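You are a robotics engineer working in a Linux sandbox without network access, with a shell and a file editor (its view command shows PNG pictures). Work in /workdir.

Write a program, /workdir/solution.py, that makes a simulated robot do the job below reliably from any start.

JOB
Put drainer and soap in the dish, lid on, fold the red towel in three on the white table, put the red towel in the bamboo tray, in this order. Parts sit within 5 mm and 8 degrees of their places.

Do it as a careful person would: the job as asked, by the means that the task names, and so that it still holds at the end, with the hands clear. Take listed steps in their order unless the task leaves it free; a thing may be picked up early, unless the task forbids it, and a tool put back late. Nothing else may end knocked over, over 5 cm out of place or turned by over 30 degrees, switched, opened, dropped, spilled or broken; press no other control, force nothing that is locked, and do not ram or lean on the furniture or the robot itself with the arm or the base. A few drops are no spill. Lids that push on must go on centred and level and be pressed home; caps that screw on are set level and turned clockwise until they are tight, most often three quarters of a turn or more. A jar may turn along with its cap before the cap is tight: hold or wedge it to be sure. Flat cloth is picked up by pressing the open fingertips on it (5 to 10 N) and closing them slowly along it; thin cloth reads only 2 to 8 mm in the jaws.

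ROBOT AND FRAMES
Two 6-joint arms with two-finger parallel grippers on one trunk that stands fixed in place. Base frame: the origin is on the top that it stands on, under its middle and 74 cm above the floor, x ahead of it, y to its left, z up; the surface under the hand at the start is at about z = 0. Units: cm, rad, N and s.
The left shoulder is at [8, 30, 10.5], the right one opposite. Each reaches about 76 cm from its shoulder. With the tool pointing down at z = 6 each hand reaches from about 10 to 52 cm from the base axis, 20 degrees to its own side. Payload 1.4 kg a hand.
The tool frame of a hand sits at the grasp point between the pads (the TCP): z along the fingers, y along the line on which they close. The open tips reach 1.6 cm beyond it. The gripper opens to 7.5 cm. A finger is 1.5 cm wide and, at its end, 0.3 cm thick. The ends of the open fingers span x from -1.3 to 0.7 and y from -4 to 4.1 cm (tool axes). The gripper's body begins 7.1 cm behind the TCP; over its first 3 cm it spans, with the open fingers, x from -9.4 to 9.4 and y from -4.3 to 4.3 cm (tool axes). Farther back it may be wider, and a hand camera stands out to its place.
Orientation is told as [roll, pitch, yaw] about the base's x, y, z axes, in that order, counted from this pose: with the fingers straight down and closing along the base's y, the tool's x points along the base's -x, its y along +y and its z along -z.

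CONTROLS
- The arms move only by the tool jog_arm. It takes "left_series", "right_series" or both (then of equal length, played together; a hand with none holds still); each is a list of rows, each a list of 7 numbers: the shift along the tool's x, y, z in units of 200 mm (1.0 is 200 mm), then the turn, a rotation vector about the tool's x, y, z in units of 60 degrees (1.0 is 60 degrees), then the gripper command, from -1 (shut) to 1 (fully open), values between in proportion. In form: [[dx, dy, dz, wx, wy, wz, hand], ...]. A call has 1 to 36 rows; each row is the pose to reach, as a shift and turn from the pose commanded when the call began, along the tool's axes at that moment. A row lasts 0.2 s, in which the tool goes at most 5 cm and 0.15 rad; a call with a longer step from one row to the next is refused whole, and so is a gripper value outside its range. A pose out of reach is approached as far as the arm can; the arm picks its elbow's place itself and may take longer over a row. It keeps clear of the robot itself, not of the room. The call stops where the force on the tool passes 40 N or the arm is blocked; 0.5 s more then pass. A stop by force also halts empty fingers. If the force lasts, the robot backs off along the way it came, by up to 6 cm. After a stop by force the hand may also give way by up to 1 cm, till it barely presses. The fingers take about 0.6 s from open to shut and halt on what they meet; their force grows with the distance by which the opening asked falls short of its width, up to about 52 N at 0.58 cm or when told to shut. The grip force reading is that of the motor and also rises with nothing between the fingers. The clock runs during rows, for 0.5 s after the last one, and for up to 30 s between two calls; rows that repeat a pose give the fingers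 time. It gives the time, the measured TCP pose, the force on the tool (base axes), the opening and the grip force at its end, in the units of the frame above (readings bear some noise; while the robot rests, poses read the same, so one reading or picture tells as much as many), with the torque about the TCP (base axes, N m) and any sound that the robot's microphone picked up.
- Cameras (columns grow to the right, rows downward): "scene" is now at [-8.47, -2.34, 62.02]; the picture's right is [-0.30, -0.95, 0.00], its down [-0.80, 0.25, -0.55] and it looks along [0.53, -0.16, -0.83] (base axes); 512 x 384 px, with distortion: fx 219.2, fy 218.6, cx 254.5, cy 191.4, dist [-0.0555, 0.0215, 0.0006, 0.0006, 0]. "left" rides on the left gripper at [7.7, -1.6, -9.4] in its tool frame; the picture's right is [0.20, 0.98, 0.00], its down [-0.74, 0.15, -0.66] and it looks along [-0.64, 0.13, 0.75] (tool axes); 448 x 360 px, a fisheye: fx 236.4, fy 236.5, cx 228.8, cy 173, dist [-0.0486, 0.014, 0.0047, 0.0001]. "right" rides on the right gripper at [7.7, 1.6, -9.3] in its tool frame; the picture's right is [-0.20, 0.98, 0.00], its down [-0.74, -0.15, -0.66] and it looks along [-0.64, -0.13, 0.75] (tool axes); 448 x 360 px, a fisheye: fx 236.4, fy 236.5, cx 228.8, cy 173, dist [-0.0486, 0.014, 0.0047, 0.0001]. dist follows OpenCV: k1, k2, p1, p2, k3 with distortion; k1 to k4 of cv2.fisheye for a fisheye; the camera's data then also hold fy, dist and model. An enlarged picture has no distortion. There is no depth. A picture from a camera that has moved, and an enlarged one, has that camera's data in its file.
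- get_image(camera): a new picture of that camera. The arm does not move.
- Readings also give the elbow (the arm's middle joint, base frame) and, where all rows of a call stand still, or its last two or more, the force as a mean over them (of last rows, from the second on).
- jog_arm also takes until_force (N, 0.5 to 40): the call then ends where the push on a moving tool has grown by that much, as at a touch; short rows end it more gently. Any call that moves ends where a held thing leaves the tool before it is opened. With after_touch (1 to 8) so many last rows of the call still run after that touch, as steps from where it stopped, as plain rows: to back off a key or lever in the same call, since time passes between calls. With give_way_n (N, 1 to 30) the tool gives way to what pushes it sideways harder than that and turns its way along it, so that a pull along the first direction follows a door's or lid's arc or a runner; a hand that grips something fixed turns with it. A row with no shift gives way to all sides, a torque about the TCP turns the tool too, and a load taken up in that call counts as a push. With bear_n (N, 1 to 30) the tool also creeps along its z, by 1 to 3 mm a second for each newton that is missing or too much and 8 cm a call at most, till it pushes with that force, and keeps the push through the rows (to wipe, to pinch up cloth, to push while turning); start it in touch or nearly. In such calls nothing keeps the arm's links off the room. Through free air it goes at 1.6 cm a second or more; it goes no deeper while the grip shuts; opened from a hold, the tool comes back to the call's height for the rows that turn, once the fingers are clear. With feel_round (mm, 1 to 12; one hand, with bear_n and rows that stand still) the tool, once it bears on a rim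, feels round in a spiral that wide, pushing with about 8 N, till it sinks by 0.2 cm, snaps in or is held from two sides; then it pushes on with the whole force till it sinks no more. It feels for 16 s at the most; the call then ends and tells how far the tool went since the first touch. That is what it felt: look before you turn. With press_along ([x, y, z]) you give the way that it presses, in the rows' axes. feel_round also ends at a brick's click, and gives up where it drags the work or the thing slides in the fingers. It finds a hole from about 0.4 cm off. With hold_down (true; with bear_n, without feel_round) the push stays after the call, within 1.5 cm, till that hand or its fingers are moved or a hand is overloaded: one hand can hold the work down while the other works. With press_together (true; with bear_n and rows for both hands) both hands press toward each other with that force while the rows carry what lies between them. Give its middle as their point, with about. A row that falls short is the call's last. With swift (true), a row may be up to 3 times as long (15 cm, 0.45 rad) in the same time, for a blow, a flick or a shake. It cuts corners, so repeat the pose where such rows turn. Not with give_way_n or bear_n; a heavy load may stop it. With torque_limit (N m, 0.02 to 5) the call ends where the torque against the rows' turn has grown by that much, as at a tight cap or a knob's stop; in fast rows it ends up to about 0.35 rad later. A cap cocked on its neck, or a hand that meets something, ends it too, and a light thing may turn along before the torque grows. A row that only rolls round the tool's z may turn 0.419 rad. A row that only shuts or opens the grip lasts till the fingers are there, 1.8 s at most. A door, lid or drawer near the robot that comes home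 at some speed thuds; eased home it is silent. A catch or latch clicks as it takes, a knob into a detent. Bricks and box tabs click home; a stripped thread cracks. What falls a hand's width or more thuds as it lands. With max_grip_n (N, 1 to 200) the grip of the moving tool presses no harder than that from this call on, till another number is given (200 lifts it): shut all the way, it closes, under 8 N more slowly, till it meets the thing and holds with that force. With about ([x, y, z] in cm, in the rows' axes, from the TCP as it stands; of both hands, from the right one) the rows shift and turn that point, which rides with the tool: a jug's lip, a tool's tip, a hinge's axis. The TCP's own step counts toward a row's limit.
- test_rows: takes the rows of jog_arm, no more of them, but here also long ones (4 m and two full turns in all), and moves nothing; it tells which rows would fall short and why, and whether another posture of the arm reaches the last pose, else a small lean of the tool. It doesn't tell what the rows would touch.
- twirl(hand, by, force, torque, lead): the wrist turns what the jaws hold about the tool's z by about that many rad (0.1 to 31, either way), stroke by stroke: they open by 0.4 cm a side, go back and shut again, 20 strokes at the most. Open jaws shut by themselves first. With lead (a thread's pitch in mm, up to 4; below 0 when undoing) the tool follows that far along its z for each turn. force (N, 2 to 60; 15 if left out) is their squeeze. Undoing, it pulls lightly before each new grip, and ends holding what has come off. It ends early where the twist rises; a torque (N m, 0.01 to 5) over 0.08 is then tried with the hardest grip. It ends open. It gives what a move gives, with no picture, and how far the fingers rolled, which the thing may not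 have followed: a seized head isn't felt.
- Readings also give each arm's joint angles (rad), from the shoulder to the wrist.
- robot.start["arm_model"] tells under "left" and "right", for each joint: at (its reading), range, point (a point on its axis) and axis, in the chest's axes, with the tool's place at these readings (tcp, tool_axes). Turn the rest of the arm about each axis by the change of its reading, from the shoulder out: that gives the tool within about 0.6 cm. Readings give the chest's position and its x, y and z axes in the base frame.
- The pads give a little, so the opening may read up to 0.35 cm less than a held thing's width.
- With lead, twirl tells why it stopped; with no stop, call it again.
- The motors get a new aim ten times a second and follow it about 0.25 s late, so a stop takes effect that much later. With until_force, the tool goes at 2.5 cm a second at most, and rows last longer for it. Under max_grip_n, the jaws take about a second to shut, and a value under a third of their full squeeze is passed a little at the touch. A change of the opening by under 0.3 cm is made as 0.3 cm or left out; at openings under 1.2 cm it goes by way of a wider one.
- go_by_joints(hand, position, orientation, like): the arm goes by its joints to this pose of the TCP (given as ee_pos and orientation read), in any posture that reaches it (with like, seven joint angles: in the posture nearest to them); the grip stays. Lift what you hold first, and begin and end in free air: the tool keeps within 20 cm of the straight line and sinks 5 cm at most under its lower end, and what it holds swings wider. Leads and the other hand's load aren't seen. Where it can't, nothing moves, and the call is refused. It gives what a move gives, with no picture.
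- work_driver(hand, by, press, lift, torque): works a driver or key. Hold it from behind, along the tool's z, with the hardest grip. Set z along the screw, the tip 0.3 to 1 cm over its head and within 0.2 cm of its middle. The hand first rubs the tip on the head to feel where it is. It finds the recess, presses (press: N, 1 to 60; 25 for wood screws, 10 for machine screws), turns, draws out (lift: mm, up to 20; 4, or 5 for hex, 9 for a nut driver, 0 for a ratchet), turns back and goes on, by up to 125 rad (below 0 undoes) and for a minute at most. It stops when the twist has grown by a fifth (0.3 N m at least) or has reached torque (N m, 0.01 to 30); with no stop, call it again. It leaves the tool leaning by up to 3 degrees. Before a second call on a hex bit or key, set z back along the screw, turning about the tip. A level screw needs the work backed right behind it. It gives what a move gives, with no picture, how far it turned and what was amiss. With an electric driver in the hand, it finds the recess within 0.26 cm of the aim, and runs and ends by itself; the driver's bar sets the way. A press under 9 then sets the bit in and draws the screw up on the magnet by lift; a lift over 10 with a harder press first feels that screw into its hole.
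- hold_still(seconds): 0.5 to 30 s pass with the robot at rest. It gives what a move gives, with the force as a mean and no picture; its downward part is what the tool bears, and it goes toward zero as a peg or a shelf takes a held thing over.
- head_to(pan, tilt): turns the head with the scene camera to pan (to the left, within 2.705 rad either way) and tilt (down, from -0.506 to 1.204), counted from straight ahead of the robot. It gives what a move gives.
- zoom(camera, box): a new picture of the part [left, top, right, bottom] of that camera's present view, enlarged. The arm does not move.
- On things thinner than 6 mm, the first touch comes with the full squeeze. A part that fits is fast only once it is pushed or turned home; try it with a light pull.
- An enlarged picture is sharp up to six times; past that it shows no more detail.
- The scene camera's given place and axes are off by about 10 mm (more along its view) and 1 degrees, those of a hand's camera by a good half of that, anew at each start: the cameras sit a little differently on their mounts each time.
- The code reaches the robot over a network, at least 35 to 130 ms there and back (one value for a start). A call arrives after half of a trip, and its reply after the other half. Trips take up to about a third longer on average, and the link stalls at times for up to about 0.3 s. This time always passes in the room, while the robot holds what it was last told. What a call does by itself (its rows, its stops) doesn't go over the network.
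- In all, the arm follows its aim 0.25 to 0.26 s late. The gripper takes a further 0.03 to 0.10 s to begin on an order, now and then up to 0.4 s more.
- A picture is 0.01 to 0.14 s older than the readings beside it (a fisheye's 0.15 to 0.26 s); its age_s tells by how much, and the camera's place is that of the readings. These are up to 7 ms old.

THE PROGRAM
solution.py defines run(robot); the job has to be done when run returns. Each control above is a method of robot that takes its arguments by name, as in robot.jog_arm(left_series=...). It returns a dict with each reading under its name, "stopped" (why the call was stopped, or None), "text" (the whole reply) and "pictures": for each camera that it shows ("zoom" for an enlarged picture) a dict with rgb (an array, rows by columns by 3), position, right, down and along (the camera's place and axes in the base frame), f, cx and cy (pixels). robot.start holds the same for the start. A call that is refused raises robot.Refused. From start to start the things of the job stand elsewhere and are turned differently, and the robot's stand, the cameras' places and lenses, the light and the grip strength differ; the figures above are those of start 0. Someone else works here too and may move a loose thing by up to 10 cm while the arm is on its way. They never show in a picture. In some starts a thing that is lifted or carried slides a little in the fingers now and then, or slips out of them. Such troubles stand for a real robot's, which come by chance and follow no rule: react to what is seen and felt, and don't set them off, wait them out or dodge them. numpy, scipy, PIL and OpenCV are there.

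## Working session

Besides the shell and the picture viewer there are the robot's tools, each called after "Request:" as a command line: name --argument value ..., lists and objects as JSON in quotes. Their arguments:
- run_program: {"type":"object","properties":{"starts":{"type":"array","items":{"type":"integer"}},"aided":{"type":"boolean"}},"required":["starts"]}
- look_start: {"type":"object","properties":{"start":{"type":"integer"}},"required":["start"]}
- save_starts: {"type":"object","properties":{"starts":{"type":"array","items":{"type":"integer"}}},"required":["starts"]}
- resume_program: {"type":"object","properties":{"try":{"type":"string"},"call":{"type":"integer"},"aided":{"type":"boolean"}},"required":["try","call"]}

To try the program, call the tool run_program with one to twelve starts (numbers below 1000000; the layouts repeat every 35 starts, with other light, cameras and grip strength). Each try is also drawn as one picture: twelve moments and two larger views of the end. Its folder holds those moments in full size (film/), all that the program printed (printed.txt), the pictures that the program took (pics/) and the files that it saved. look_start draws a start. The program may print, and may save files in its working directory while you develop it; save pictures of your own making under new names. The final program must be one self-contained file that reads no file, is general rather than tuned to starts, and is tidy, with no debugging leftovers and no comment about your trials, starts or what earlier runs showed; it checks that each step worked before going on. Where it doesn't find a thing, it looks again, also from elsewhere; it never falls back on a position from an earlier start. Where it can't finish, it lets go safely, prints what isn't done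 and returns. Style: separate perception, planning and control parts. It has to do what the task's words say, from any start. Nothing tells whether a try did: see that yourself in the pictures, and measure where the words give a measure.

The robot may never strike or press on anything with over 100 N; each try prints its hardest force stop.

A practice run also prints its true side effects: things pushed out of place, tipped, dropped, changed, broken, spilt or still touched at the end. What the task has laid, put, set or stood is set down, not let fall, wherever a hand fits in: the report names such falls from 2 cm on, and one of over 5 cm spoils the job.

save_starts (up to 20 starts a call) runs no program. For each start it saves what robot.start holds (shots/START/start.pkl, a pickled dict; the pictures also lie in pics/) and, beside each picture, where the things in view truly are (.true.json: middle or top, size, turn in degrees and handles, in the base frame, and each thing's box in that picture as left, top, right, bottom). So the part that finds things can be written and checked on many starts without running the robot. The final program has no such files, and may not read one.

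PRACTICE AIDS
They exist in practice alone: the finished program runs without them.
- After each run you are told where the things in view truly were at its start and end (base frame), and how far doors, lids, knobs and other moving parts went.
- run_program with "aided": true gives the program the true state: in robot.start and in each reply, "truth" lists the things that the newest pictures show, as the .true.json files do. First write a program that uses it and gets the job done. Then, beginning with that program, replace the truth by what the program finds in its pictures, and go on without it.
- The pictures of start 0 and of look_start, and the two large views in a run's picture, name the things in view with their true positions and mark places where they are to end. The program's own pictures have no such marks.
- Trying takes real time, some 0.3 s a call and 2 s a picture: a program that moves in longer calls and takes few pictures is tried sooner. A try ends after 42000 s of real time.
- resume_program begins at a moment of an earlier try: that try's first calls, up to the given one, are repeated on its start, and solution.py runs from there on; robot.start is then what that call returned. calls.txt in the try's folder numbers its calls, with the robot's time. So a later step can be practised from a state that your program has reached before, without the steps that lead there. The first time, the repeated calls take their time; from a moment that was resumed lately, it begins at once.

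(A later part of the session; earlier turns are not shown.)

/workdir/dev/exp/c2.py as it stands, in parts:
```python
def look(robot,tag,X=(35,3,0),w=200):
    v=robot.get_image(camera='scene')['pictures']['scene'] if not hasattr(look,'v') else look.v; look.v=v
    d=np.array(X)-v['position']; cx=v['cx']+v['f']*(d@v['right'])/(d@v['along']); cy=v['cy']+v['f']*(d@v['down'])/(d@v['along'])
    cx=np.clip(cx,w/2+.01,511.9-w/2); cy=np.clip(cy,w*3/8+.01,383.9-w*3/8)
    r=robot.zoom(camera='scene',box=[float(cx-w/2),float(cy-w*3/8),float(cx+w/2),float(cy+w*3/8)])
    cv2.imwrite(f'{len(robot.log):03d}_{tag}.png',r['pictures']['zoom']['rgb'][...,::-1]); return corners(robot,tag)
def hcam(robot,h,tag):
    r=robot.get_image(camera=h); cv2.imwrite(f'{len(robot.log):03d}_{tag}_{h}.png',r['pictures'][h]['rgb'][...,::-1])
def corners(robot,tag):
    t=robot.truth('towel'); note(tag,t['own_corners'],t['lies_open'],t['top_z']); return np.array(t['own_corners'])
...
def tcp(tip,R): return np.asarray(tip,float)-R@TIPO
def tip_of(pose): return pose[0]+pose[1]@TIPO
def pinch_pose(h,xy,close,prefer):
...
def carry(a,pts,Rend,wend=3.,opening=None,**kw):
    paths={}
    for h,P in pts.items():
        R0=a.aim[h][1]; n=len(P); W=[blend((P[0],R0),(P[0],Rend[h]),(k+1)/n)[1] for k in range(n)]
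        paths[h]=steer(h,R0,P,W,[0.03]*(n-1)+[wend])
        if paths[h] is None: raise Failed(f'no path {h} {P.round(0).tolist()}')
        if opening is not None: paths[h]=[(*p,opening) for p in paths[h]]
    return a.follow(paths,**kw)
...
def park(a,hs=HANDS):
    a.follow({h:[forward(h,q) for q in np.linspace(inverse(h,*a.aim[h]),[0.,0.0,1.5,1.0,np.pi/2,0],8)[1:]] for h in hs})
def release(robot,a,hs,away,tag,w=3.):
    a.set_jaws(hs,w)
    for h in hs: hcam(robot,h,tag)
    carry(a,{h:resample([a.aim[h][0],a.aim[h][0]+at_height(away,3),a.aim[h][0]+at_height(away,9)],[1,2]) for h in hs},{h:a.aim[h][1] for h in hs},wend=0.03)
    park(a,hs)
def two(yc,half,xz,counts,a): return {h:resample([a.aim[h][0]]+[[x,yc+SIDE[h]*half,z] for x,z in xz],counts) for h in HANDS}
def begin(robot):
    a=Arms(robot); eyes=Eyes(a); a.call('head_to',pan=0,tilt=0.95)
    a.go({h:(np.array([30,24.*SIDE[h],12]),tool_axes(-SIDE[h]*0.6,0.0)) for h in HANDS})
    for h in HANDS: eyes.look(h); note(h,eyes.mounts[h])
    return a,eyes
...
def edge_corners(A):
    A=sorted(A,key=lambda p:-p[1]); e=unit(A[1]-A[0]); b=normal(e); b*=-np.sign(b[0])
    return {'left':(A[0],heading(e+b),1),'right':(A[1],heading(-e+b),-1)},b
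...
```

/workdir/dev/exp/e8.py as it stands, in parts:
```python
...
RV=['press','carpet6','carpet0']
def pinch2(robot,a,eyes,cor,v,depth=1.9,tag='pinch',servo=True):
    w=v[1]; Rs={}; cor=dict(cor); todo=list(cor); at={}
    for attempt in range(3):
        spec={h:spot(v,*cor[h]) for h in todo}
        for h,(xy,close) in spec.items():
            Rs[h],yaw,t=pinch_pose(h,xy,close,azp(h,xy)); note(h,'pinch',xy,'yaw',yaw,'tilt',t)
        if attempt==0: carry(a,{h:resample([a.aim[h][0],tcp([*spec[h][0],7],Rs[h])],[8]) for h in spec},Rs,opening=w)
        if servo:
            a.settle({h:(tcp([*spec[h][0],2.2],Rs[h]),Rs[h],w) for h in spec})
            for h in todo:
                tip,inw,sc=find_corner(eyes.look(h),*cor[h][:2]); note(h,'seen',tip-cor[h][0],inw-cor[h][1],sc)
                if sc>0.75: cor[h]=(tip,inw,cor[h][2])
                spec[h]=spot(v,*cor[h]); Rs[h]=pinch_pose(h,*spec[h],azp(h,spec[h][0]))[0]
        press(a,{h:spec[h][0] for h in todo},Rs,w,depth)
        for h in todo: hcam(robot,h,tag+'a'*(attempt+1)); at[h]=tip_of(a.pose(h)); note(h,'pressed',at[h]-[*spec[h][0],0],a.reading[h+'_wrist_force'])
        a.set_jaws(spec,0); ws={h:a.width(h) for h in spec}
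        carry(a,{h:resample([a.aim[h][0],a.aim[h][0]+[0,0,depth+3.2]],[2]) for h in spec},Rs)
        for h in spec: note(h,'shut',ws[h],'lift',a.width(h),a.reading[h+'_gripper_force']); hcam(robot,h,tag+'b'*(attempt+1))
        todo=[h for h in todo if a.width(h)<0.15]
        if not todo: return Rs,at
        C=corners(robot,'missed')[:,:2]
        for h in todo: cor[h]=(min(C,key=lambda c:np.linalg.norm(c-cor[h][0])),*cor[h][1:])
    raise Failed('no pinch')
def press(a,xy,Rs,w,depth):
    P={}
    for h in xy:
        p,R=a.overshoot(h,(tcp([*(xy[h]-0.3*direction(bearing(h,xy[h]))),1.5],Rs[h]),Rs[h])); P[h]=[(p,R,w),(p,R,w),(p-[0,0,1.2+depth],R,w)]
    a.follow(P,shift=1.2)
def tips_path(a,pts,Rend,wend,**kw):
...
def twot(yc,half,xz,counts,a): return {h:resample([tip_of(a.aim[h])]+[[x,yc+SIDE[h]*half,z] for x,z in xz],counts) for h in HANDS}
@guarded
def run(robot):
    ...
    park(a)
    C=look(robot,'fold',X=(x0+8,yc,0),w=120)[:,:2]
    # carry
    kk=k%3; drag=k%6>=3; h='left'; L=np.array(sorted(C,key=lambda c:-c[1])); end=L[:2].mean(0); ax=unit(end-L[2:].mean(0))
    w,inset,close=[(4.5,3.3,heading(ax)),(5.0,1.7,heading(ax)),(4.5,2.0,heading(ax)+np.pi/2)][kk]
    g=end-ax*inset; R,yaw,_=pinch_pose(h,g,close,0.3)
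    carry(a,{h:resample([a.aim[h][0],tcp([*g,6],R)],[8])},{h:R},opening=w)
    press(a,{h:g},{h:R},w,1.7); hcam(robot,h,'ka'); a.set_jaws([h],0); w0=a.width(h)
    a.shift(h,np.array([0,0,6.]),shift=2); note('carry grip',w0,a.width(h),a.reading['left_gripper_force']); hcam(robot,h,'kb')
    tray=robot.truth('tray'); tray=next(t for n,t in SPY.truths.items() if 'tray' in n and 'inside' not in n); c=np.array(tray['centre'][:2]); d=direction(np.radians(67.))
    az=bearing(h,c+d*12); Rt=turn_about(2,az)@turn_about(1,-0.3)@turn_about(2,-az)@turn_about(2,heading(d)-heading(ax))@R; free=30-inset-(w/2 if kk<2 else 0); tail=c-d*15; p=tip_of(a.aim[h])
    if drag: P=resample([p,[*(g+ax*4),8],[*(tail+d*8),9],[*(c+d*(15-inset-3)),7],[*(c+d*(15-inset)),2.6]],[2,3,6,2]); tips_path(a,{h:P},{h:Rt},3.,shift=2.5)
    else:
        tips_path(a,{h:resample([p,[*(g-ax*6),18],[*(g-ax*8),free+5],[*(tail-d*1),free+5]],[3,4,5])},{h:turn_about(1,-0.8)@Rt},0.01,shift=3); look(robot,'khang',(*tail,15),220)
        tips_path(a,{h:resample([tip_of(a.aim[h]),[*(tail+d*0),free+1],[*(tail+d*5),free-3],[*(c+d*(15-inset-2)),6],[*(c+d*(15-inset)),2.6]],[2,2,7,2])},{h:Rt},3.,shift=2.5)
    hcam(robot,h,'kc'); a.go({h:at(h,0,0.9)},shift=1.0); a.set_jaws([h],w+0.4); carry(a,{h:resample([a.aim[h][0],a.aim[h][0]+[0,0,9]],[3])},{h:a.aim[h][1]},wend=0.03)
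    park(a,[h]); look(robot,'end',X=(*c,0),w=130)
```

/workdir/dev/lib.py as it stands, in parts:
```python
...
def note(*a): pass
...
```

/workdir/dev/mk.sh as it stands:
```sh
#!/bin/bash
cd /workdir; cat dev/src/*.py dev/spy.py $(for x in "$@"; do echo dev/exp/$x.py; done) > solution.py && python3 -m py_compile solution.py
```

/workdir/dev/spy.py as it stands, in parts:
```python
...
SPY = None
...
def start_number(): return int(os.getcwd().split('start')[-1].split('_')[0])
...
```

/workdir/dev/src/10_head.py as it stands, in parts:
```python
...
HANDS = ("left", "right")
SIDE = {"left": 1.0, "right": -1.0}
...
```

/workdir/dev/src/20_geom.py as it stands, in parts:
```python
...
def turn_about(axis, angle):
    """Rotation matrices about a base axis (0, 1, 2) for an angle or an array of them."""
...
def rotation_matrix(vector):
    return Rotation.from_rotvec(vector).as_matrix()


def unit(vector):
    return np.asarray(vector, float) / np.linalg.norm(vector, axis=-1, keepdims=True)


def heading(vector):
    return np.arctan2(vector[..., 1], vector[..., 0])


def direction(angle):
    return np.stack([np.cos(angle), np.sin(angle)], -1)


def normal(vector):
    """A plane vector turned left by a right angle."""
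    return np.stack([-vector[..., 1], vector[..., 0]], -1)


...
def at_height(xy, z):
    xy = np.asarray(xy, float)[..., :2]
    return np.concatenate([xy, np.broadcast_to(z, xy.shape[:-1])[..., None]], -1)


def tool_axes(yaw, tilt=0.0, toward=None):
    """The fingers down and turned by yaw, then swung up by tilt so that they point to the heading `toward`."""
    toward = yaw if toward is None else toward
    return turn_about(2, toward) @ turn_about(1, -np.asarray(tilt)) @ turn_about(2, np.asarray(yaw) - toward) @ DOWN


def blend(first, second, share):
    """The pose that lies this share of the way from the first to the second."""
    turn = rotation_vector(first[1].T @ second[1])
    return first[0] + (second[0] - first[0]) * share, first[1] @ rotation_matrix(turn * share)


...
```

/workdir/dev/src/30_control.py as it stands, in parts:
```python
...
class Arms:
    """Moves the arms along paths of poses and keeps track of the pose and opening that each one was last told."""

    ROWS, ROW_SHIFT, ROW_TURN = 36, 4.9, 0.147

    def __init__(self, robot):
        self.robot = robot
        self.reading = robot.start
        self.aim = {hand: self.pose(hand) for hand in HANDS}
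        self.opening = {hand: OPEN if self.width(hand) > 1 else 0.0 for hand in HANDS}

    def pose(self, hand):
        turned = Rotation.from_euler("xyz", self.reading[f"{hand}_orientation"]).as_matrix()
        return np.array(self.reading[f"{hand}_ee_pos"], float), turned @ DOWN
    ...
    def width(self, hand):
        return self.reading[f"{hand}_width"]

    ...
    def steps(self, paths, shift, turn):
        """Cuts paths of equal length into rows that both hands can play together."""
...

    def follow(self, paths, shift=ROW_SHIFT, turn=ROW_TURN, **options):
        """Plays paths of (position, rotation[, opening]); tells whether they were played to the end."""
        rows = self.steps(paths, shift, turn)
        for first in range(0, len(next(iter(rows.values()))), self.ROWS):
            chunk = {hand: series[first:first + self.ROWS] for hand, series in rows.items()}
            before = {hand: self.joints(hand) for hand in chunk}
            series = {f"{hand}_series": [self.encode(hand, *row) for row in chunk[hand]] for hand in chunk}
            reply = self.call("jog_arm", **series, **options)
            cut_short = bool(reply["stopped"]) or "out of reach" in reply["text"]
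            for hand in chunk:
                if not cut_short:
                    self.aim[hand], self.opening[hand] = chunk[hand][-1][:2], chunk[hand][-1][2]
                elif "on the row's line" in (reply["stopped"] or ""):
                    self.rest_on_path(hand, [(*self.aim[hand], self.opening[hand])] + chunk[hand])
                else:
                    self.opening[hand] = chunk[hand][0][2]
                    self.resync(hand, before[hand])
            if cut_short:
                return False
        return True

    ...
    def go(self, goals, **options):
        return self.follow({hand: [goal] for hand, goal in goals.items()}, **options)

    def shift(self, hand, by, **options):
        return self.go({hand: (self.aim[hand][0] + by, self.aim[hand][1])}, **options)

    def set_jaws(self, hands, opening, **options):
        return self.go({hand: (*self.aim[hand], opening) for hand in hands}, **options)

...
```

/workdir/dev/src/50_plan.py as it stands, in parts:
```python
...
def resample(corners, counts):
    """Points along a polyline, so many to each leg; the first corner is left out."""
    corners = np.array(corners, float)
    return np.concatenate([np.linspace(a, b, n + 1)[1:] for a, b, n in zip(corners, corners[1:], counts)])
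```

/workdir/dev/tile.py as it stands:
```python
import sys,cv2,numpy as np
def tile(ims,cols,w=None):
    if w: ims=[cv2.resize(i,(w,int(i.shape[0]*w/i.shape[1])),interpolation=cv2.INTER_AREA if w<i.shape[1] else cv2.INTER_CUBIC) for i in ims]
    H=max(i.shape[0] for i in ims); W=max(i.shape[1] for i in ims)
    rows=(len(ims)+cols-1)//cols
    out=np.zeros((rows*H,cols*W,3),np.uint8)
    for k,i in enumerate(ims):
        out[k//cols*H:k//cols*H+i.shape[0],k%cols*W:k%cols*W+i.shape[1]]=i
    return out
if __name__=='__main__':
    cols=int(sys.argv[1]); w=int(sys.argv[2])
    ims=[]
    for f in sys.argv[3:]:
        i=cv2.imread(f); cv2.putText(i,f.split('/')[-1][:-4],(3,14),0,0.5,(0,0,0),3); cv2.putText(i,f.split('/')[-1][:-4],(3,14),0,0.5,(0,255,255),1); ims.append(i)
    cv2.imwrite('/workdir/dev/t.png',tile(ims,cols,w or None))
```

```bash
cd /workdir && python3 - <<'EOF'
s=open('dev/src/30_control.py').read()
s=s.replace('''    def follow(self, paths, shift=ROW_SHIFT, turn=ROW_TURN, **options):
        """Plays paths of (position, rotation[, opening]); tells whether they were played to the end."""
        rows = self.steps(paths, shift, turn)
''','''    def eased(self, hand, rows):
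        """The rows with a start and a stop that take one swing of the hanging towel, and so don't set it swinging."""
        rows = [(*self.aim[hand], rows[0][2])] + rows
        progress = np.cumsum(np.convolve(np.ones(len(rows) - 1), self.SWING / self.SWING.sum()))
        index = np.minimum(progress.astype(int), len(rows) - 2)
        return [(*blend(rows[k], rows[k + 1], share), rows[k + 1][2]) for k, share in zip(index, progress - index)]

    def follow(self, paths, shift=ROW_SHIFT, turn=ROW_TURN, ease=False, **options):
        """Plays paths of (position, rotation[, opening]); tells whether they were played to the end."""
        rows = self.steps(paths, shift, turn)
        if ease:
            rows = {hand: self.eased(hand, series) for hand, series in rows.items()}
''')
s=s.replace("    ROWS, ROW_SHIFT, ROW_TURN = 36, 4.9, 0.147\n","    ROWS, ROW_SHIFT, ROW_TURN = 36, 4.9, 0.147\n    SWING = np.array([0.7, 1, 1, 1, 1, 0.7])\n")
open('dev/src/30_control.py','w').write(s)
s=open('dev/exp/e8.py').read(); open('dev/exp/c3.py','w').write(s[s.index('def pinch2'):s.index('@guarded')])
EOF
cat > dev/exp/e9.py <<'EOF'
REL=[(0.0,3.0),(0.4,3.0),(0.0,5.0),(0.4,5.0),(-0.3,3.5),(0.8,4.0)]
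def framed(a,o,n,half,xz,counts): return {h:resample([tip_of(a.aim[h])]+[[*(o+n*x+normal(n)*SIDE[h]*half),z] for x,z in xz],counts) for h in HANDS}
def open_ahead(a,hs,n,w):
    P={}
    for h in hs:
        p,R=a.aim[h]; y=R[:,1]*np.sign(R[:2,1]@n); P[h]=[(p+y*w/2*f,R,w) for f in (0.1,0.45,0.8,1,1)]
    a.follow(P)
def rise(a,hs,d,z=9): tips_path(a,{h:resample([tip_of(a.aim[h]),tip_of(a.aim[h])+[*d,4],at_height(tip_of(a.aim[h])[:2]+d,z+3)],[2,1]) for h in hs},{h:a.aim[h][1] for h in hs},0.03,shift=2.5)
def zfold(robot,a,Rs,yc,v,rel,x0=31.):
    kind,w,u,t=v; lip=u+w; half=15-t-0.2; Lf=45.3-lip; o=np.array([x0,yc]); n=np.array([1.,0])
    lean=lambda t:{h:turn_about(2,-SIDE[h]*0.5)@turn_about(1,-t)@turn_about(2,SIDE[h]*0.5)@Rs[h] for h in HANDS}
    tips_path(a,framed(a,o,n,half,[(11,20),(-6,Lf+4)],[4,7]),lean(1.3),0.01,shift=3,ease=True)
    look(robot,'hang1',(x0,yc,22),300)
    tips_path(a,framed(a,o,n,half,[(-4,Lf+1),(4,Lf-3.5),(10,Lf-6)],[2,4,3]),lean(1.1),0.01,shift=2.5,ease=True)
    C=look(robot,'z0',(x0,yc,5),200)[:,:2]; B=sorted(C[2:],key=lambda c:-c[1]); o=np.mean(B,0); n=normal(unit(B[1]-B[0])); note('bottom',o,heading(n))
    Rs={h:turn_about(2,heading(n))@Rs[h] for h in HANDS}
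    tips_path(a,framed(a,o,n,half,[(16,Lf-13.3)],[5]),lean(0.7),0.01,shift=2.5,ease=True)
    top=14.6-lip
    tips_path(a,framed(a,o,n,half,[(12,Lf-15),(-1.5,top+2)],[2,6]),Rs,0.1,shift=2.5,ease=True)
    look(robot,'z2',(x0+8,yc,5),170)
    pitch,z=rel; Re={h:rotation_matrix(-pitch*at_height(normal(n),0))@Rs[h] for h in HANDS}; r=top+0.6; last=np.arccos((z-1.2)/r)
    tips_path(a,framed(a,o,n,half,[(r*np.sin(t),1.2+r*np.cos(t)) for t in np.linspace(0.2,last,6)],[1]*6),Re,3.,shift=2,ease=True)
    hcam(robot,'right','d1'); open_ahead(a,HANDS,n,6.0); hcam(robot,'right','o1'); rise(a,HANDS,n*0.5); hcam(robot,'right','u1')
    park(a); return look(robot,'fold',X=(*(o+n*7),0),w=120)[:,:2]
def to_tray(robot,a,C,kk,relz=3.2):
    h='left'; L=np.array(sorted(C,key=lambda c:-c[1])); end=L[:2].mean(0); ax=unit(end-L[2:].mean(0))
    w,inset,close=[(4.5,3.5,heading(ax)),(5.0,1.7,heading(ax)),(6.0,2.0,heading(ax)+np.pi/2)][kk]
    g=end-ax*inset; R,yaw,_=pinch_pose(h,g,close,0.0)
    carry(a,{h:resample([a.aim[h][0],tcp([*g,6],R)],[8])},{h:R},opening=w)
    press(a,{h:g},{h:R},w,1.7); hcam(robot,h,'ka'); a.set_jaws([h],0); w0=a.width(h)
    a.shift(h,np.array([0,0,6.]),shift=2); note('carry grip',w0,a.width(h),a.reading['left_gripper_force']); hcam(robot,h,'kb')
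    tray=next(t for n,t in SPY.truths.items() if 'tray' in n and 'inside' not in n); c=np.array(tray['centre'][:2]); d=direction(np.radians(tray['yaw']%180+90))
    Rt=turn_about(2,heading(d)-heading(ax))@R; lip=inset+(w/2 if kk<2 else 0); free=30-lip; tail=c-d*15; p=tip_of(a.aim[h])
    tips_path(a,{h:resample([p,[*(g-ax*6),18],[*(g-ax*8),free+7],[*(tail-d*1),free+7]],[3,4,7])},{h:turn_about(1,-0.8)@Rt},0.01,shift=3,ease=True); look(robot,'khang',(*tail,15),170)
    tips_path(a,{h:resample([tip_of(a.aim[h]),[*(tail-d*1),free+2],[*(tail+d*6),free-3],[*(tail+d*(free-2)),6],[*(tail+d*(free-.3)),relz+0.6]],[2,3,8,2])},{h:Rt},3.,shift=2.5,ease=True)
    hcam(robot,h,'kc')
    if kk<2: open_ahead(a,[h],d,6.0)
    else: a.set_jaws([h],7)
    rise(a,[h],d*0.5); a.go({h:(np.array([25,8,15.]),tool_axes(-0.6,0.2))}); look(robot,'end',X=(*c,0),w=130)
@guarded
def run(robot):
    k=start_number()//35%12; v=('B',4.5,1.2,1.6); yc=3.; note('variant',REL[k%6],k//4)
    a,eyes=begin(robot)
    C=corners(robot,'start')[:,:2]
    e=unit(C[2]-C[3]); n=normal(e); n*=np.sign(n[1])
    pinch2(robot,a,eyes,{'right':(C[3],heading(e+n),-1),'left':(C[2],heading(-e+n*0.7),1)},('C',4.5,1.6,0),tag='p0',servo=False)
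    carry(a,two(yc,11.5,[(38,20),(56,45)],[6,7],a),{h:tool_axes(-SIDE[h]*0.3,1.4,-SIDE[h]*0.3) for h in HANDS},wend=0.1,shift=3.5,ease=True)
    carry(a,two(yc,11.5,[(52,41),(42,36),(15,15),(22,4)],[2,3,8,3],a),{h:tool_axes(-SIDE[h]*1.0,0.2) for h in HANDS},wend=0.1,shift=4,ease=True)
    release(robot,a,HANDS,np.array([0.,0]),'r0',w=5)
    C=look(robot,'flat0')[:,:2]
    cor,b=edge_corners(C[:2])
    Rs,xy=pinch2(robot,a,eyes,cor,v,tag='p1'); note('spacing',np.linalg.norm(xy['left']-xy['right']))
    turn=turn_about(2,-heading(-b)); Rs={h:turn@Rs[h] for h in HANDS}
    C=zfold(robot,a,Rs,yc,v,REL[k%6])
    to_tray(robot,a,C,k//4)
EOF
dev/mk.sh c2 c3 e9 && for n in 22 162 197 302 407; do python3 dev/fake.py $n "f.start['truth'][4]['own_corners']=[[48,16,0.3],[48,-13,0.3],[31,18,3.1],[31,-12,0.3]]" 2>&1 | grep -E "SHORT|GAP|CRASH|FAILED|Error|line|variant|end" | head -8; done
```

```text
0 0s/0 variant [0.00,3.00] 0
61 85s/1 end [[48,16,0.30],[48,-13,0.30],[31,18,3.10],[31,-12,0.30]] 0.32 6.10
0 0s/0 variant [-0.30,3.50] 1
61 85s/1 end [[48,16,0.30],[48,-13,0.30],[31,18,3.10],[31,-12,0.30]] 0.32 6.10
0 0s/0 variant [0.80,4.00] 1
61 84s/1 end [[48,16,0.30],[48,-13,0.30],[31,18,3.10],[31,-12,0.30]] 0.32 6.10
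0 0s/0 variant [0.00,5.00] 2
61 84s/1 end [[48,16,0.30],[48,-13,0.30],[31,18,3.10],[31,-12,0.30]] 0.32 6.10
0 0s/0 variant [0.80,4.00] 2
61 84s/1 end [[48,16,0.30],[48,-13,0.30],[31,18,3.10],[31,-12,0.30]] 0.32 6.10
```

Request:
run_program --starts '[22,57,92,127,162,197,232,267,302,337,372,407]' --aided true

```text
start 22: the program ran to its end; ended at 111 s after 62 calls; force stops 0; side effects: none; picture: runs/016_start22/film.png
truly, at the start (base frame, cm): teal soap dish middle [40.7, -32.2, 0.7], turned 68.0 degrees; slatted soap drainer middle [54.8, -23.7, 0.7], turned -55.0 degrees; purple soap bar middle [40.3, -18.0, 1.0], turned 157.0 degrees; teal china lid middle [19.0, -24.3, 3.2], turned 99.0 degrees; red towel middle [36.9, 2.7, 1.9], its own corners [[49.1, 10.4, 0.3], [33.4, 8.9, 0.4], [17.2, -0.2, 3.1], [43.8, -9.5, 0.3]], 32% lying open; white table top [31.4, 6.0, 0.0], turned 81.0 degrees; bamboo tray inside top [47.0, 38.8, 0.6], turned 67.0 degrees; bamboo tray middle [47.0, 38.8, 1.4], turned 67.0 degrees
truly, at the end (base frame, cm): teal soap dish middle [40.7, -32.2, 0.7], turned 68.0 degrees; slatted soap drainer middle [54.8, -23.7, 0.7], turned -55.0 degrees; purple soap bar middle [40.3, -18.0, 1.0], turned 157.0 degrees; teal china lid middle [19.0, -24.3, 3.2], turned 99.0 degrees; red towel middle [51.0, 31.0, 2.0], its own corners [[59.7, 39.3, 0.9], [37.6, 50.1, 1.3], [39.7, 30.3, 2.8], [56.4, 7.8, 0.3]], 52% lying open; white table top [31.4, 6.0, 0.0], turned 81.0 degrees; bamboo tray inside top [47.0, 38.8, 0.6], turned 67.0 degrees; bamboo tray middle [47.0, 38.8, 1.4], turned 67.0 degrees

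start 57: the program ran to its end; ended at 106 s after 62 calls; force stops 0; side effects: none; picture: runs/016_start57/film.png
truly, at the start (base frame, cm): teal soap dish middle [40.7, -32.2, 0.7], turned 68.0 degrees; slatted soap drainer middle [54.8, -23.7, 0.7], turned -55.0 degrees; purple soap bar middle [40.3, -18.0, 1.0], turned 157.0 degrees; teal china lid middle [19.0, -24.3, 3.2], turned 99.0 degrees; red towel middle [36.9, 2.7, 1.9], its own corners [[49.1, 10.4, 0.3], [33.4, 8.9, 0.4], [17.2, -0.2, 3.1], [43.8, -9.5, 0.3]], 32% lying open; white table top [31.4, 6.0, 0.0], turned 81.0 degrees; bamboo tray inside top [47.0, 38.8, 0.6], turned 67.0 degrees; bamboo tray middle [47.0, 38.8, 1.4], turned 67.0 degrees
truly, at the end (base frame, cm): teal soap dish middle [40.7, -32.2, 0.7], turned 68.0 degrees; slatted soap drainer middle [54.8, -23.7, 0.7], turned -55.0 degrees; purple soap bar middle [40.3, -18.0, 1.0], turned 157.0 degrees; teal china lid middle [19.0, -24.3, 3.2], turned 99.0 degrees; red towel middle [51.2, 36.0, 2.2], its own corners [[64.5, 34.5, 3.9], [40.1, 46.3, 0.9], [64.7, 38.1, 0.9], [51.2, 21.9, 4.2]], 33% lying open; white table top [31.4, 6.0, 0.0], turned 81.0 degrees; bamboo tray inside top [47.0, 38.8, 0.6], turned 67.0 degrees; bamboo tray middle [47.0, 38.8, 1.4], turned 67.0 degrees

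start 92: the program ran to its end; ended at 117 s after 62 calls; force stops 0; side effects: none; picture: runs/016_start92/film.png
truly, at the start (base frame, cm): teal soap dish middle [40.7, -32.2, 0.7], turned 68.0 degrees; slatted soap drainer middle [54.8, -23.7, 0.7], turned -55.0 degrees; purple soap bar middle [40.3, -18.0, 1.0], turned 157.0 degrees; teal china lid middle [19.0, -24.3, 3.2], turned 99.0 degrees; red towel middle [36.9, 2.7, 1.9], its own corners [[49.1, 10.4, 0.3], [33.4, 8.9, 0.4], [17.2, -0.2, 3.1], [43.8, -9.5, 0.3]], 32% lying open; white table top [31.4, 6.0, 0.0], turned 81.0 degrees; bamboo tray inside top [47.0, 38.8, 0.6], turned 67.0 degrees; bamboo tray middle [47.0, 38.8, 1.4], turned 67.0 degrees
truly, at the end (base frame, cm): teal soap dish middle [40.7, -32.2, 0.7], turned 68.0 degrees; slatted soap drainer middle [54.8, -23.7, 0.7], turned -55.0 degrees; purple soap bar middle [40.3, -18.0, 1.0], turned 157.0 degrees; teal china lid middle [19.0, -24.3, 3.2], turned 99.0 degrees; red towel middle [51.1, 27.6, 2.0], its own corners [[59.7, 42.2, 0.9], [39.0, 45.7, 0.9], [38.1, 24.0, 0.3], [46.3, 8.9, 0.8]], 49% lying open; white table top [31.4, 6.0, 0.0], turned 81.0 degrees; bamboo tray inside top [47.0, 38.8, 0.6], turned 67.0 degrees; bamboo tray middle [47.0, 38.8, 1.4], turned 67.0 degrees

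start 127: the program ran to its end; ended at 111 s after 71 calls; force stops 0; side effects: none; picture: runs/016_start127/film.png
truly, at the start (base frame, cm): teal soap dish middle [40.7, -32.2, 0.7], turned 68.0 degrees; slatted soap drainer middle [54.8, -23.7, 0.7], turned -55.0 degrees; purple soap bar middle [40.3, -18.0, 1.0], turned 157.0 degrees; teal china lid middle [19.0, -24.3, 3.2], turned 99.0 degrees; red towel middle [36.9, 2.7, 1.9], its own corners [[49.1, 10.4, 0.3], [33.4, 8.9, 0.4], [17.2, -0.2, 3.1], [43.8, -9.5, 0.3]], 32% lying open; white table top [31.4, 6.0, 0.0], turned 81.0 degrees; bamboo tray inside top [47.0, 38.8, 0.6], turned 67.0 degrees; bamboo tray middle [47.0, 38.8, 1.4], turned 67.0 degrees
truly, at the end (base frame, cm): teal soap dish middle [40.7, -32.2, 0.7], turned 68.0 degrees; slatted soap drainer middle [54.8, -23.7, 0.7], turned -55.0 degrees; purple soap bar middle [40.3, -18.0, 1.0], turned 157.0 degrees; teal china lid middle [19.0, -24.3, 3.2], turned 99.0 degrees; red towel middle [50.6, 39.5, 2.0], its own corners [[65.3, 40.0, 0.9], [39.0, 47.9, 1.7], [34.3, 39.6, 0.9], [56.5, 28.3, 0.9]], 30% lying open; white table top [31.4, 6.0, 0.0], turned 81.0 degrees; bamboo tray inside top [47.0, 38.8, 0.6], turned 67.0 degrees; bamboo tray middle [47.0, 38.8, 1.4], turned 67.0 degrees

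start 162: the program ran to its end; ended at 107 s after 61 calls; force stops 0; side effects: none; picture: runs/016_start162/film.png
truly, at the start (base frame, cm): teal soap dish middle [40.7, -32.2, 0.7], turned 68.0 degrees; slatted soap drainer middle [54.8, -23.7, 0.7], turned -55.0 degrees; purple soap bar middle [40.3, -18.0, 1.0], turned 157.0 degrees; teal china lid middle [19.0, -24.3, 3.2], turned 99.0 degrees; red towel middle [36.9, 2.7, 1.9], its own corners [[49.1, 10.4, 0.3], [33.4, 8.9, 0.4], [17.2, -0.2, 3.1], [43.8, -9.5, 0.3]], 32% lying open; white table top [31.4, 6.0, 0.0], turned 81.0 degrees; bamboo tray inside top [47.0, 38.8, 0.6], turned 67.0 degrees; bamboo tray middle [47.0, 38.8, 1.4], turned 67.0 degrees
truly, at the end (base frame, cm): teal soap dish middle [40.7, -32.2, 0.7], turned 68.0 degrees; slatted soap drainer middle [54.8, -23.7, 0.7], turned -55.0 degrees; purple soap bar middle [40.3, -18.0, 1.0], turned 157.0 degrees; teal china lid middle [19.0, -24.3, 3.2], turned 99.0 degrees; red towel middle [52.3, 38.4, 2.5], its own corners [[65.1, 37.8, 0.9], [38.9, 45.9, 2.2], [63.6, 40.5, 0.9], [55.6, 23.6, 0.9]], 29% lying open; white table top [31.4, 6.0, 0.0], turned 81.0 degrees; bamboo tray inside top [47.0, 38.8, 0.6], turned 67.0 degrees; bamboo tray middle [47.0, 38.8, 1.4], turned 67.0 degrees

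start 197: the program ran to its end; ended at 108 s after 61 calls; force stops 0; side effects: none; picture: runs/016_start197/film.png
truly, at the start (base frame, cm): teal soap dish middle [40.7, -32.2, 0.7], turned 68.0 degrees; slatted soap drainer middle [54.8, -23.7, 0.7], turned -55.0 degrees; purple soap bar middle [40.3, -18.0, 1.0], turned 157.0 degrees; teal china lid middle [19.0, -24.3, 3.2], turned 99.0 degrees; red towel middle [36.9, 2.7, 1.9], its own corners [[49.1, 10.4, 0.3], [33.4, 8.9, 0.4], [17.2, -0.2, 3.1], [43.8, -9.5, 0.3]], 32% lying open; white table top [31.4, 6.0, 0.0], turned 81.0 degrees; bamboo tray inside top [47.0, 38.8, 0.6], turned 67.0 degrees; bamboo tray middle [47.0, 38.8, 1.4], turned 67.0 degrees
truly, at the end (base frame, cm): teal soap dish middle [40.7, -32.2, 0.7], turned 68.0 degrees; slatted soap drainer middle [54.8, -23.7, 0.7], turned -55.0 degrees; purple soap bar middle [40.3, -18.0, 1.0], turned 157.0 degrees; teal china lid middle [19.0, -24.3, 3.2], turned 99.0 degrees; red towel middle [51.1, 30.9, 1.9], its own corners [[62.5, 39.6, 0.9], [38.1, 45.6, 1.1], [38.8, 31.9, 0.9], [52.2, 7.5, 0.3]], 58% lying open; white table top [31.4, 6.0, 0.0], turned 81.0 degrees; bamboo tray inside top [47.0, 38.8, 0.6], turned 67.0 degrees; bamboo tray middle [47.0, 38.8, 1.4], turned 67.0 degrees

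start 232: the program ran to its end; ended at 113 s after 62 calls; force stops 0; side effects: none; picture: runs/016_start232/film.png
truly, at the start (base frame, cm): teal soap dish middle [40.7, -32.2, 0.7], turned 68.0 degrees; slatted soap drainer middle [54.8, -23.7, 0.7], turned -55.0 degrees; purple soap bar middle [40.3, -18.0, 1.0], turned 157.0 degrees; teal china lid middle [19.0, -24.3, 3.2], turned 99.0 degrees; red towel middle [36.9, 2.7, 1.9], its own corners [[49.1, 10.4, 0.3], [33.4, 8.9, 0.4], [17.2, -0.2, 3.1], [43.8, -9.5, 0.3]], 32% lying open; white table top [31.4, 6.0, 0.0], turned 81.0 degrees; bamboo tray inside top [47.0, 38.8, 0.6], turned 67.0 degrees; bamboo tray middle [47.0, 38.8, 1.4], turned 67.0 degrees
truly, at the end (base frame, cm): teal soap dish middle [40.7, -32.2, 0.7], turned 68.0 degrees; slatted soap drainer middle [54.8, -23.7, 0.7], turned -55.0 degrees; purple soap bar middle [40.3, -18.0, 1.0], turned 157.0 degrees; teal china lid middle [19.0, -24.3, 3.2], turned 99.0 degrees; red towel middle [50.9, 37.8, 2.3], its own corners [[65.2, 39.5, 1.7], [38.7, 50.4, 1.2], [60.9, 43.0, 2.0], [49.1, 25.4, 0.9]], 31% lying open; white table top [31.4, 6.0, 0.0], turned 81.0 degrees; bamboo tray inside top [47.0, 38.8, 0.6], turned 67.0 degrees; bamboo tray middle [47.0, 38.8, 1.4], turned 67.0 degrees

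start 267: the program ran to its end; ended at 108 s after 61 calls; force stops 0; side effects: none; picture: runs/016_start267/film.png
truly, at the start (base frame, cm): teal soap dish middle [40.7, -32.2, 0.7], turned 68.0 degrees; slatted soap drainer middle [54.8, -23.7, 0.7], turned -55.0 degrees; purple soap bar middle [40.3, -18.0, 1.0], turned 157.0 degrees; teal china lid middle [19.0, -24.3, 3.2], turned 99.0 degrees; red towel middle [36.9, 2.7, 1.9], its own corners [[49.1, 10.4, 0.3], [33.4, 8.9, 0.4], [17.2, -0.2, 3.1], [43.8, -9.5, 0.3]], 32% lying open; white table top [31.4, 6.0, 0.0], turned 81.0 degrees; bamboo tray inside top [47.0, 38.8, 0.6], turned 67.0 degrees; bamboo tray middle [47.0, 38.8, 1.4], turned 67.0 degrees
truly, at the end (base frame, cm): teal soap dish middle [40.7, -32.2, 0.7], turned 68.0 degrees; slatted soap drainer middle [54.8, -23.7, 0.7], turned -55.0 degrees; purple soap bar middle [40.3, -18.0, 1.0], turned 157.0 degrees; teal china lid middle [19.0, -24.3, 3.2], turned 99.0 degrees; red towel middle [51.7, 39.0, 2.2], its own corners [[64.1, 43.8, 0.9], [35.5, 50.3, 0.9], [61.4, 42.0, 2.3], [58.6, 24.0, 2.6]], 35% lying open; white table top [31.4, 6.0, 0.0], turned 81.0 degrees; bamboo tray inside top [47.0, 38.8, 0.6], turned 67.0 degrees; bamboo tray middle [47.0, 38.8, 1.4], turned 67.0 degrees

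start 302: the program ran to its end; ended at 107 s after 61 calls; force stops 0; side effects: none; picture: runs/016_start302/film.png
truly, at the start (base frame, cm): teal soap dish middle [40.7, -32.2, 0.7], turned 68.0 degrees; slatted soap drainer middle [54.8, -23.7, 0.7], turned -55.0 degrees; purple soap bar middle [40.3, -18.0, 1.0], turned 157.0 degrees; teal china lid middle [19.0, -24.3, 3.2], turned 99.0 degrees; red towel middle [36.9, 2.7, 1.9], its own corners [[49.1, 10.4, 0.3], [33.4, 8.9, 0.4], [17.2, -0.2, 3.1], [43.8, -9.5, 0.3]], 32% lying open; white table top [31.4, 6.0, 0.0], turned 81.0 degrees; bamboo tray inside top [47.0, 38.8, 0.6], turned 67.0 degrees; bamboo tray middle [47.0, 38.8, 1.4], turned 67.0 degrees
truly, at the end (base frame, cm): teal soap dish middle [40.7, -32.2, 0.7], turned 68.0 degrees; slatted soap drainer middle [54.8, -23.7, 0.7], turned -55.0 degrees; purple soap bar middle [40.3, -18.0, 1.0], turned 157.0 degrees; teal china lid middle [19.0, -24.3, 3.2], turned 99.0 degrees; red towel middle [48.9, 38.8, 2.8], its own corners [[62.8, 35.8, 4.8], [41.2, 48.8, 1.8], [34.9, 42.3, 0.9], [52.7, 33.6, 0.9]], 24% lying open; white table top [31.4, 6.0, 0.0], turned 81.0 degrees; bamboo tray inside top [47.0, 38.8, 0.6], turned 67.0 degrees; bamboo tray middle [47.0, 38.8, 1.4], turned 67.0 degrees

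start 337: the program ran to its end; ended at 109 s after 61 calls; force stops 0; side effects: none; picture: runs/016_start337/film.png
truly, at the start (base frame, cm): teal soap dish middle [40.7, -32.2, 0.7], turned 68.0 degrees; slatted soap drainer middle [54.8, -23.7, 0.7], turned -55.0 degrees; purple soap bar middle [40.3, -18.0, 1.0], turned 157.0 degrees; teal china lid middle [19.0, -24.3, 3.2], turned 99.0 degrees; red towel middle [36.9, 2.7, 1.9], its own corners [[49.1, 10.4, 0.3], [33.4, 8.9, 0.4], [17.2, -0.2, 3.1], [43.8, -9.5, 0.3]], 32% lying open; white table top [31.4, 6.0, 0.0], turned 81.0 degrees; bamboo tray inside top [47.0, 38.8, 0.6], turned 67.0 degrees; bamboo tray middle [47.0, 38.8, 1.4], turned 67.0 degrees
truly, at the end (base frame, cm): teal soap dish middle [40.7, -32.2, 0.7], turned 68.0 degrees; slatted soap drainer middle [54.8, -23.7, 0.7], turned -55.0 degrees; purple soap bar middle [40.3, -18.0, 1.0], turned 157.0 degrees; teal china lid middle [19.0, -24.3, 3.2], turned 99.0 degrees; red towel middle [47.5, 39.6, 2.4], its own corners [[62.3, 40.2, 3.1], [38.2, 49.2, 2.4], [36.0, 43.9, 1.8], [50.6, 32.0, 0.9]], 27% lying open; white table top [31.4, 6.0, 0.0], turned 81.0 degrees; bamboo tray inside top [47.0, 38.8, 0.6], turned 67.0 degrees; bamboo tray middle [47.0, 38.8, 1.4], turned 67.0 degrees

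start 372: the program ran to its end; ended at 110 s after 61 calls; force stops 0; side effects: none; picture: runs/016_start372/film.png
truly, at the start (base frame, cm): teal soap dish middle [40.7, -32.2, 0.7], turned 68.0 degrees; slatted soap drainer middle [54.8, -23.7, 0.7], turned -55.0 degrees; purple soap bar middle [40.3, -18.0, 1.0], turned 157.0 degrees; teal china lid middle [19.0, -24.3, 3.2], turned 99.0 degrees; red towel middle [36.9, 2.7, 1.9], its own corners [[49.1, 10.4, 0.3], [33.4, 8.9, 0.4], [17.2, -0.2, 3.1], [43.8, -9.5, 0.3]], 32% lying open; white table top [31.4, 6.0, 0.0], turned 81.0 degrees; bamboo tray inside top [47.0, 38.8, 0.6], turned 67.0 degrees; bamboo tray middle [47.0, 38.8, 1.4], turned 67.0 degrees
truly, at the end (base frame, cm): teal soap dish middle [40.7, -32.2, 0.7], turned 68.0 degrees; slatted soap drainer middle [54.8, -23.7, 0.7], turned -55.0 degrees; purple soap bar middle [40.3, -18.0, 1.0], turned 157.0 degrees; teal china lid middle [19.0, -24.3, 3.2], turned 99.0 degrees; red towel middle [48.8, 39.3, 2.3], its own corners [[63.5, 36.1, 4.4], [40.8, 51.9, 0.9], [33.5, 41.9, 0.9], [53.5, 29.5, 0.9]], 28% lying open; white table top [31.4, 6.0, 0.0], turned 81.0 degrees; bamboo tray inside top [47.0, 38.8, 0.6], turned 67.0 degrees; bamboo tray middle [47.0, 38.8, 1.4], turned 67.0 degrees

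start 407: the program ran to its end; ended at 109 s after 61 calls; force stops 0; side effects: none; picture: runs/016_start407/film.png
truly, at the start (base frame, cm): teal soap dish middle [40.7, -32.2, 0.7], turned 68.0 degrees; slatted soap drainer middle [54.8, -23.7, 0.7], turned -55.0 degrees; purple soap bar middle [40.3, -18.0, 1.0], turned 157.0 degrees; teal china lid middle [19.0, -24.3, 3.2], turned 99.0 degrees; red towel middle [36.9, 2.7, 1.9], its own corners [[49.1, 10.4, 0.3], [33.4, 8.9, 0.4], [17.2, -0.2, 3.1], [43.8, -9.5, 0.3]], 32% lying open; white table top [31.4, 6.0, 0.0], turned 81.0 degrees; bamboo tray inside top [47.0, 38.8, 0.6], turned 67.0 degrees; bamboo tray middle [47.0, 38.8, 1.4], turned 67.0 degrees
truly, at the end (base frame, cm): teal soap dish middle [40.7, -32.2, 0.7], turned 68.0 degrees; slatted soap drainer middle [54.8, -23.7, 0.7], turned -55.0 degrees; purple soap bar middle [40.3, -18.0, 1.0], turned 157.0 degrees; teal china lid middle [19.0, -24.3, 3.2], turned 99.0 degrees; red towel middle [52.2, 36.1, 2.3], its own corners [[58.8, 44.5, 0.9], [34.5, 44.8, 0.9], [62.5, 34.9, 1.0], [57.4, 16.1, 0.3]], 37% lying open; white table top [31.4, 6.0, 0.0], turned 81.0 degrees; bamboo tray inside top [47.0, 38.8, 0.6], turned 67.0 degrees; bamboo tray middle [47.0, 38.8, 1.4], turned 67.0 degrees
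```

```bash
cd /workdir && S="22 57 92 127 162 197 232 267 302 337 372 407"; for n in $S; do echo -n "$n: "; grep -E "variant|carry grip|FAILED|CRASH| fold " runs/016_start$n/out.txt | cut -d' ' -f3- | cut -c1-120 | tr '\n' ';'; echo; done; python3 dev/tile.py 6 300 $(for n in $S; do ls runs/016_start$n/*_{fold,khang,end}.png 2>/dev/null; done)
```

```text
22: variant [0.00,3.00] 0;fold [[35.00,-14.70,1.50],[37.90,12.40,1.40],[26.00,15.50,0.30],[24.80,-14.10,0.30]] 0.36 4.70;carry grip 0.79 0.40 43.90;
57: variant [0.40,3.00] 0;fold [[36.20,-13.70,1.50],[34.40,14.20,1.40],[22.90,14.30,0.30],[24.30,-15.00,0.30]] 0.37 4.40;carry grip 0.83 0.76 45.20;
92: variant [0.00,5.00] 0;fold [[36.60,-15.60,3.00],[38.80,9.40,0.30],[27.80,5.70,0.30],[26.90,-11.80,0.30]] 0.30 6.30;carry grip 0.68 0.54 7.50;
127: variant [0.40,5.00] 0;fold [[36.50,-13.20,1.50],[35.80,16.20,1.50],[27.10,16.40,0.30],[26.30,-13.00,0.30]] 0.36 4.50;carry grip 1.07 1.04 44.70;
162: variant [-0.30,3.50] 1;fold [[33.60,-14.60,1.60],[37.00,12.90,1.40],[26.20,15.70,0.30],[24.80,-13.90,0.30]] 0.34 4.90;carry grip 1.16 1.05 44.70;
197: variant [0.80,4.00] 1;fold [[36.20,-13.00,1.50],[36.90,16.60,1.10],[25.00,15.60,0.30],[25.50,-13.90,0.30]] 0.37 4.70;carry grip 0.34 0.29 51.00;
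232: variant [0.00,3.00] 1;fold [[38.00,-12.80,1.40],[33.20,13.60,1.30],[23.10,14.60,0.30],[25.50,-14.90,0.30]] 0.37 4.10;carry grip 0.64 0.50 50.70;
267: variant [0.40,3.00] 1;fold [[36.50,-13.60,1.50],[36.60,14.40,1.40],[24.70,15.10,0.30],[24.60,-14.30,0.30]] 0.37 4.50;carry grip 0.70 0.67 51.20;
302: variant [0.00,5.00] 2;fold [[34.50,-14.10,1.50],[35.80,14.60,1.40],[25.60,15.50,0.30],[24.60,-14.20,0.30]] 0.37 4.70;carry grip 1.13 0.98 41.40;
337: variant [0.40,5.00] 2;fold [[33.50,-13.70,1.40],[36.20,14.90,1.40],[24.70,15.50,0.30],[24.60,-14.10,0.30]] 0.37 4.70;carry grip 1.28 1.22 44.30;
372: variant [-0.30,3.50] 2;fold [[35.40,-13.40,1.50],[35.80,13.80,1.40],[25.50,15.60,0.30],[25.30,-14.00,0.30]] 0.37 4.80;carry grip 1.17 1.11 51.30;
407: variant [0.80,4.00] 2;fold [[52.90,-5.90,0.30],[35.90,15.70,2.50],[27.10,6.50,0.30],[44.80,-9.40,0.30]] 0.34 4.70;carry grip 0.83 0.62 17.80;
```

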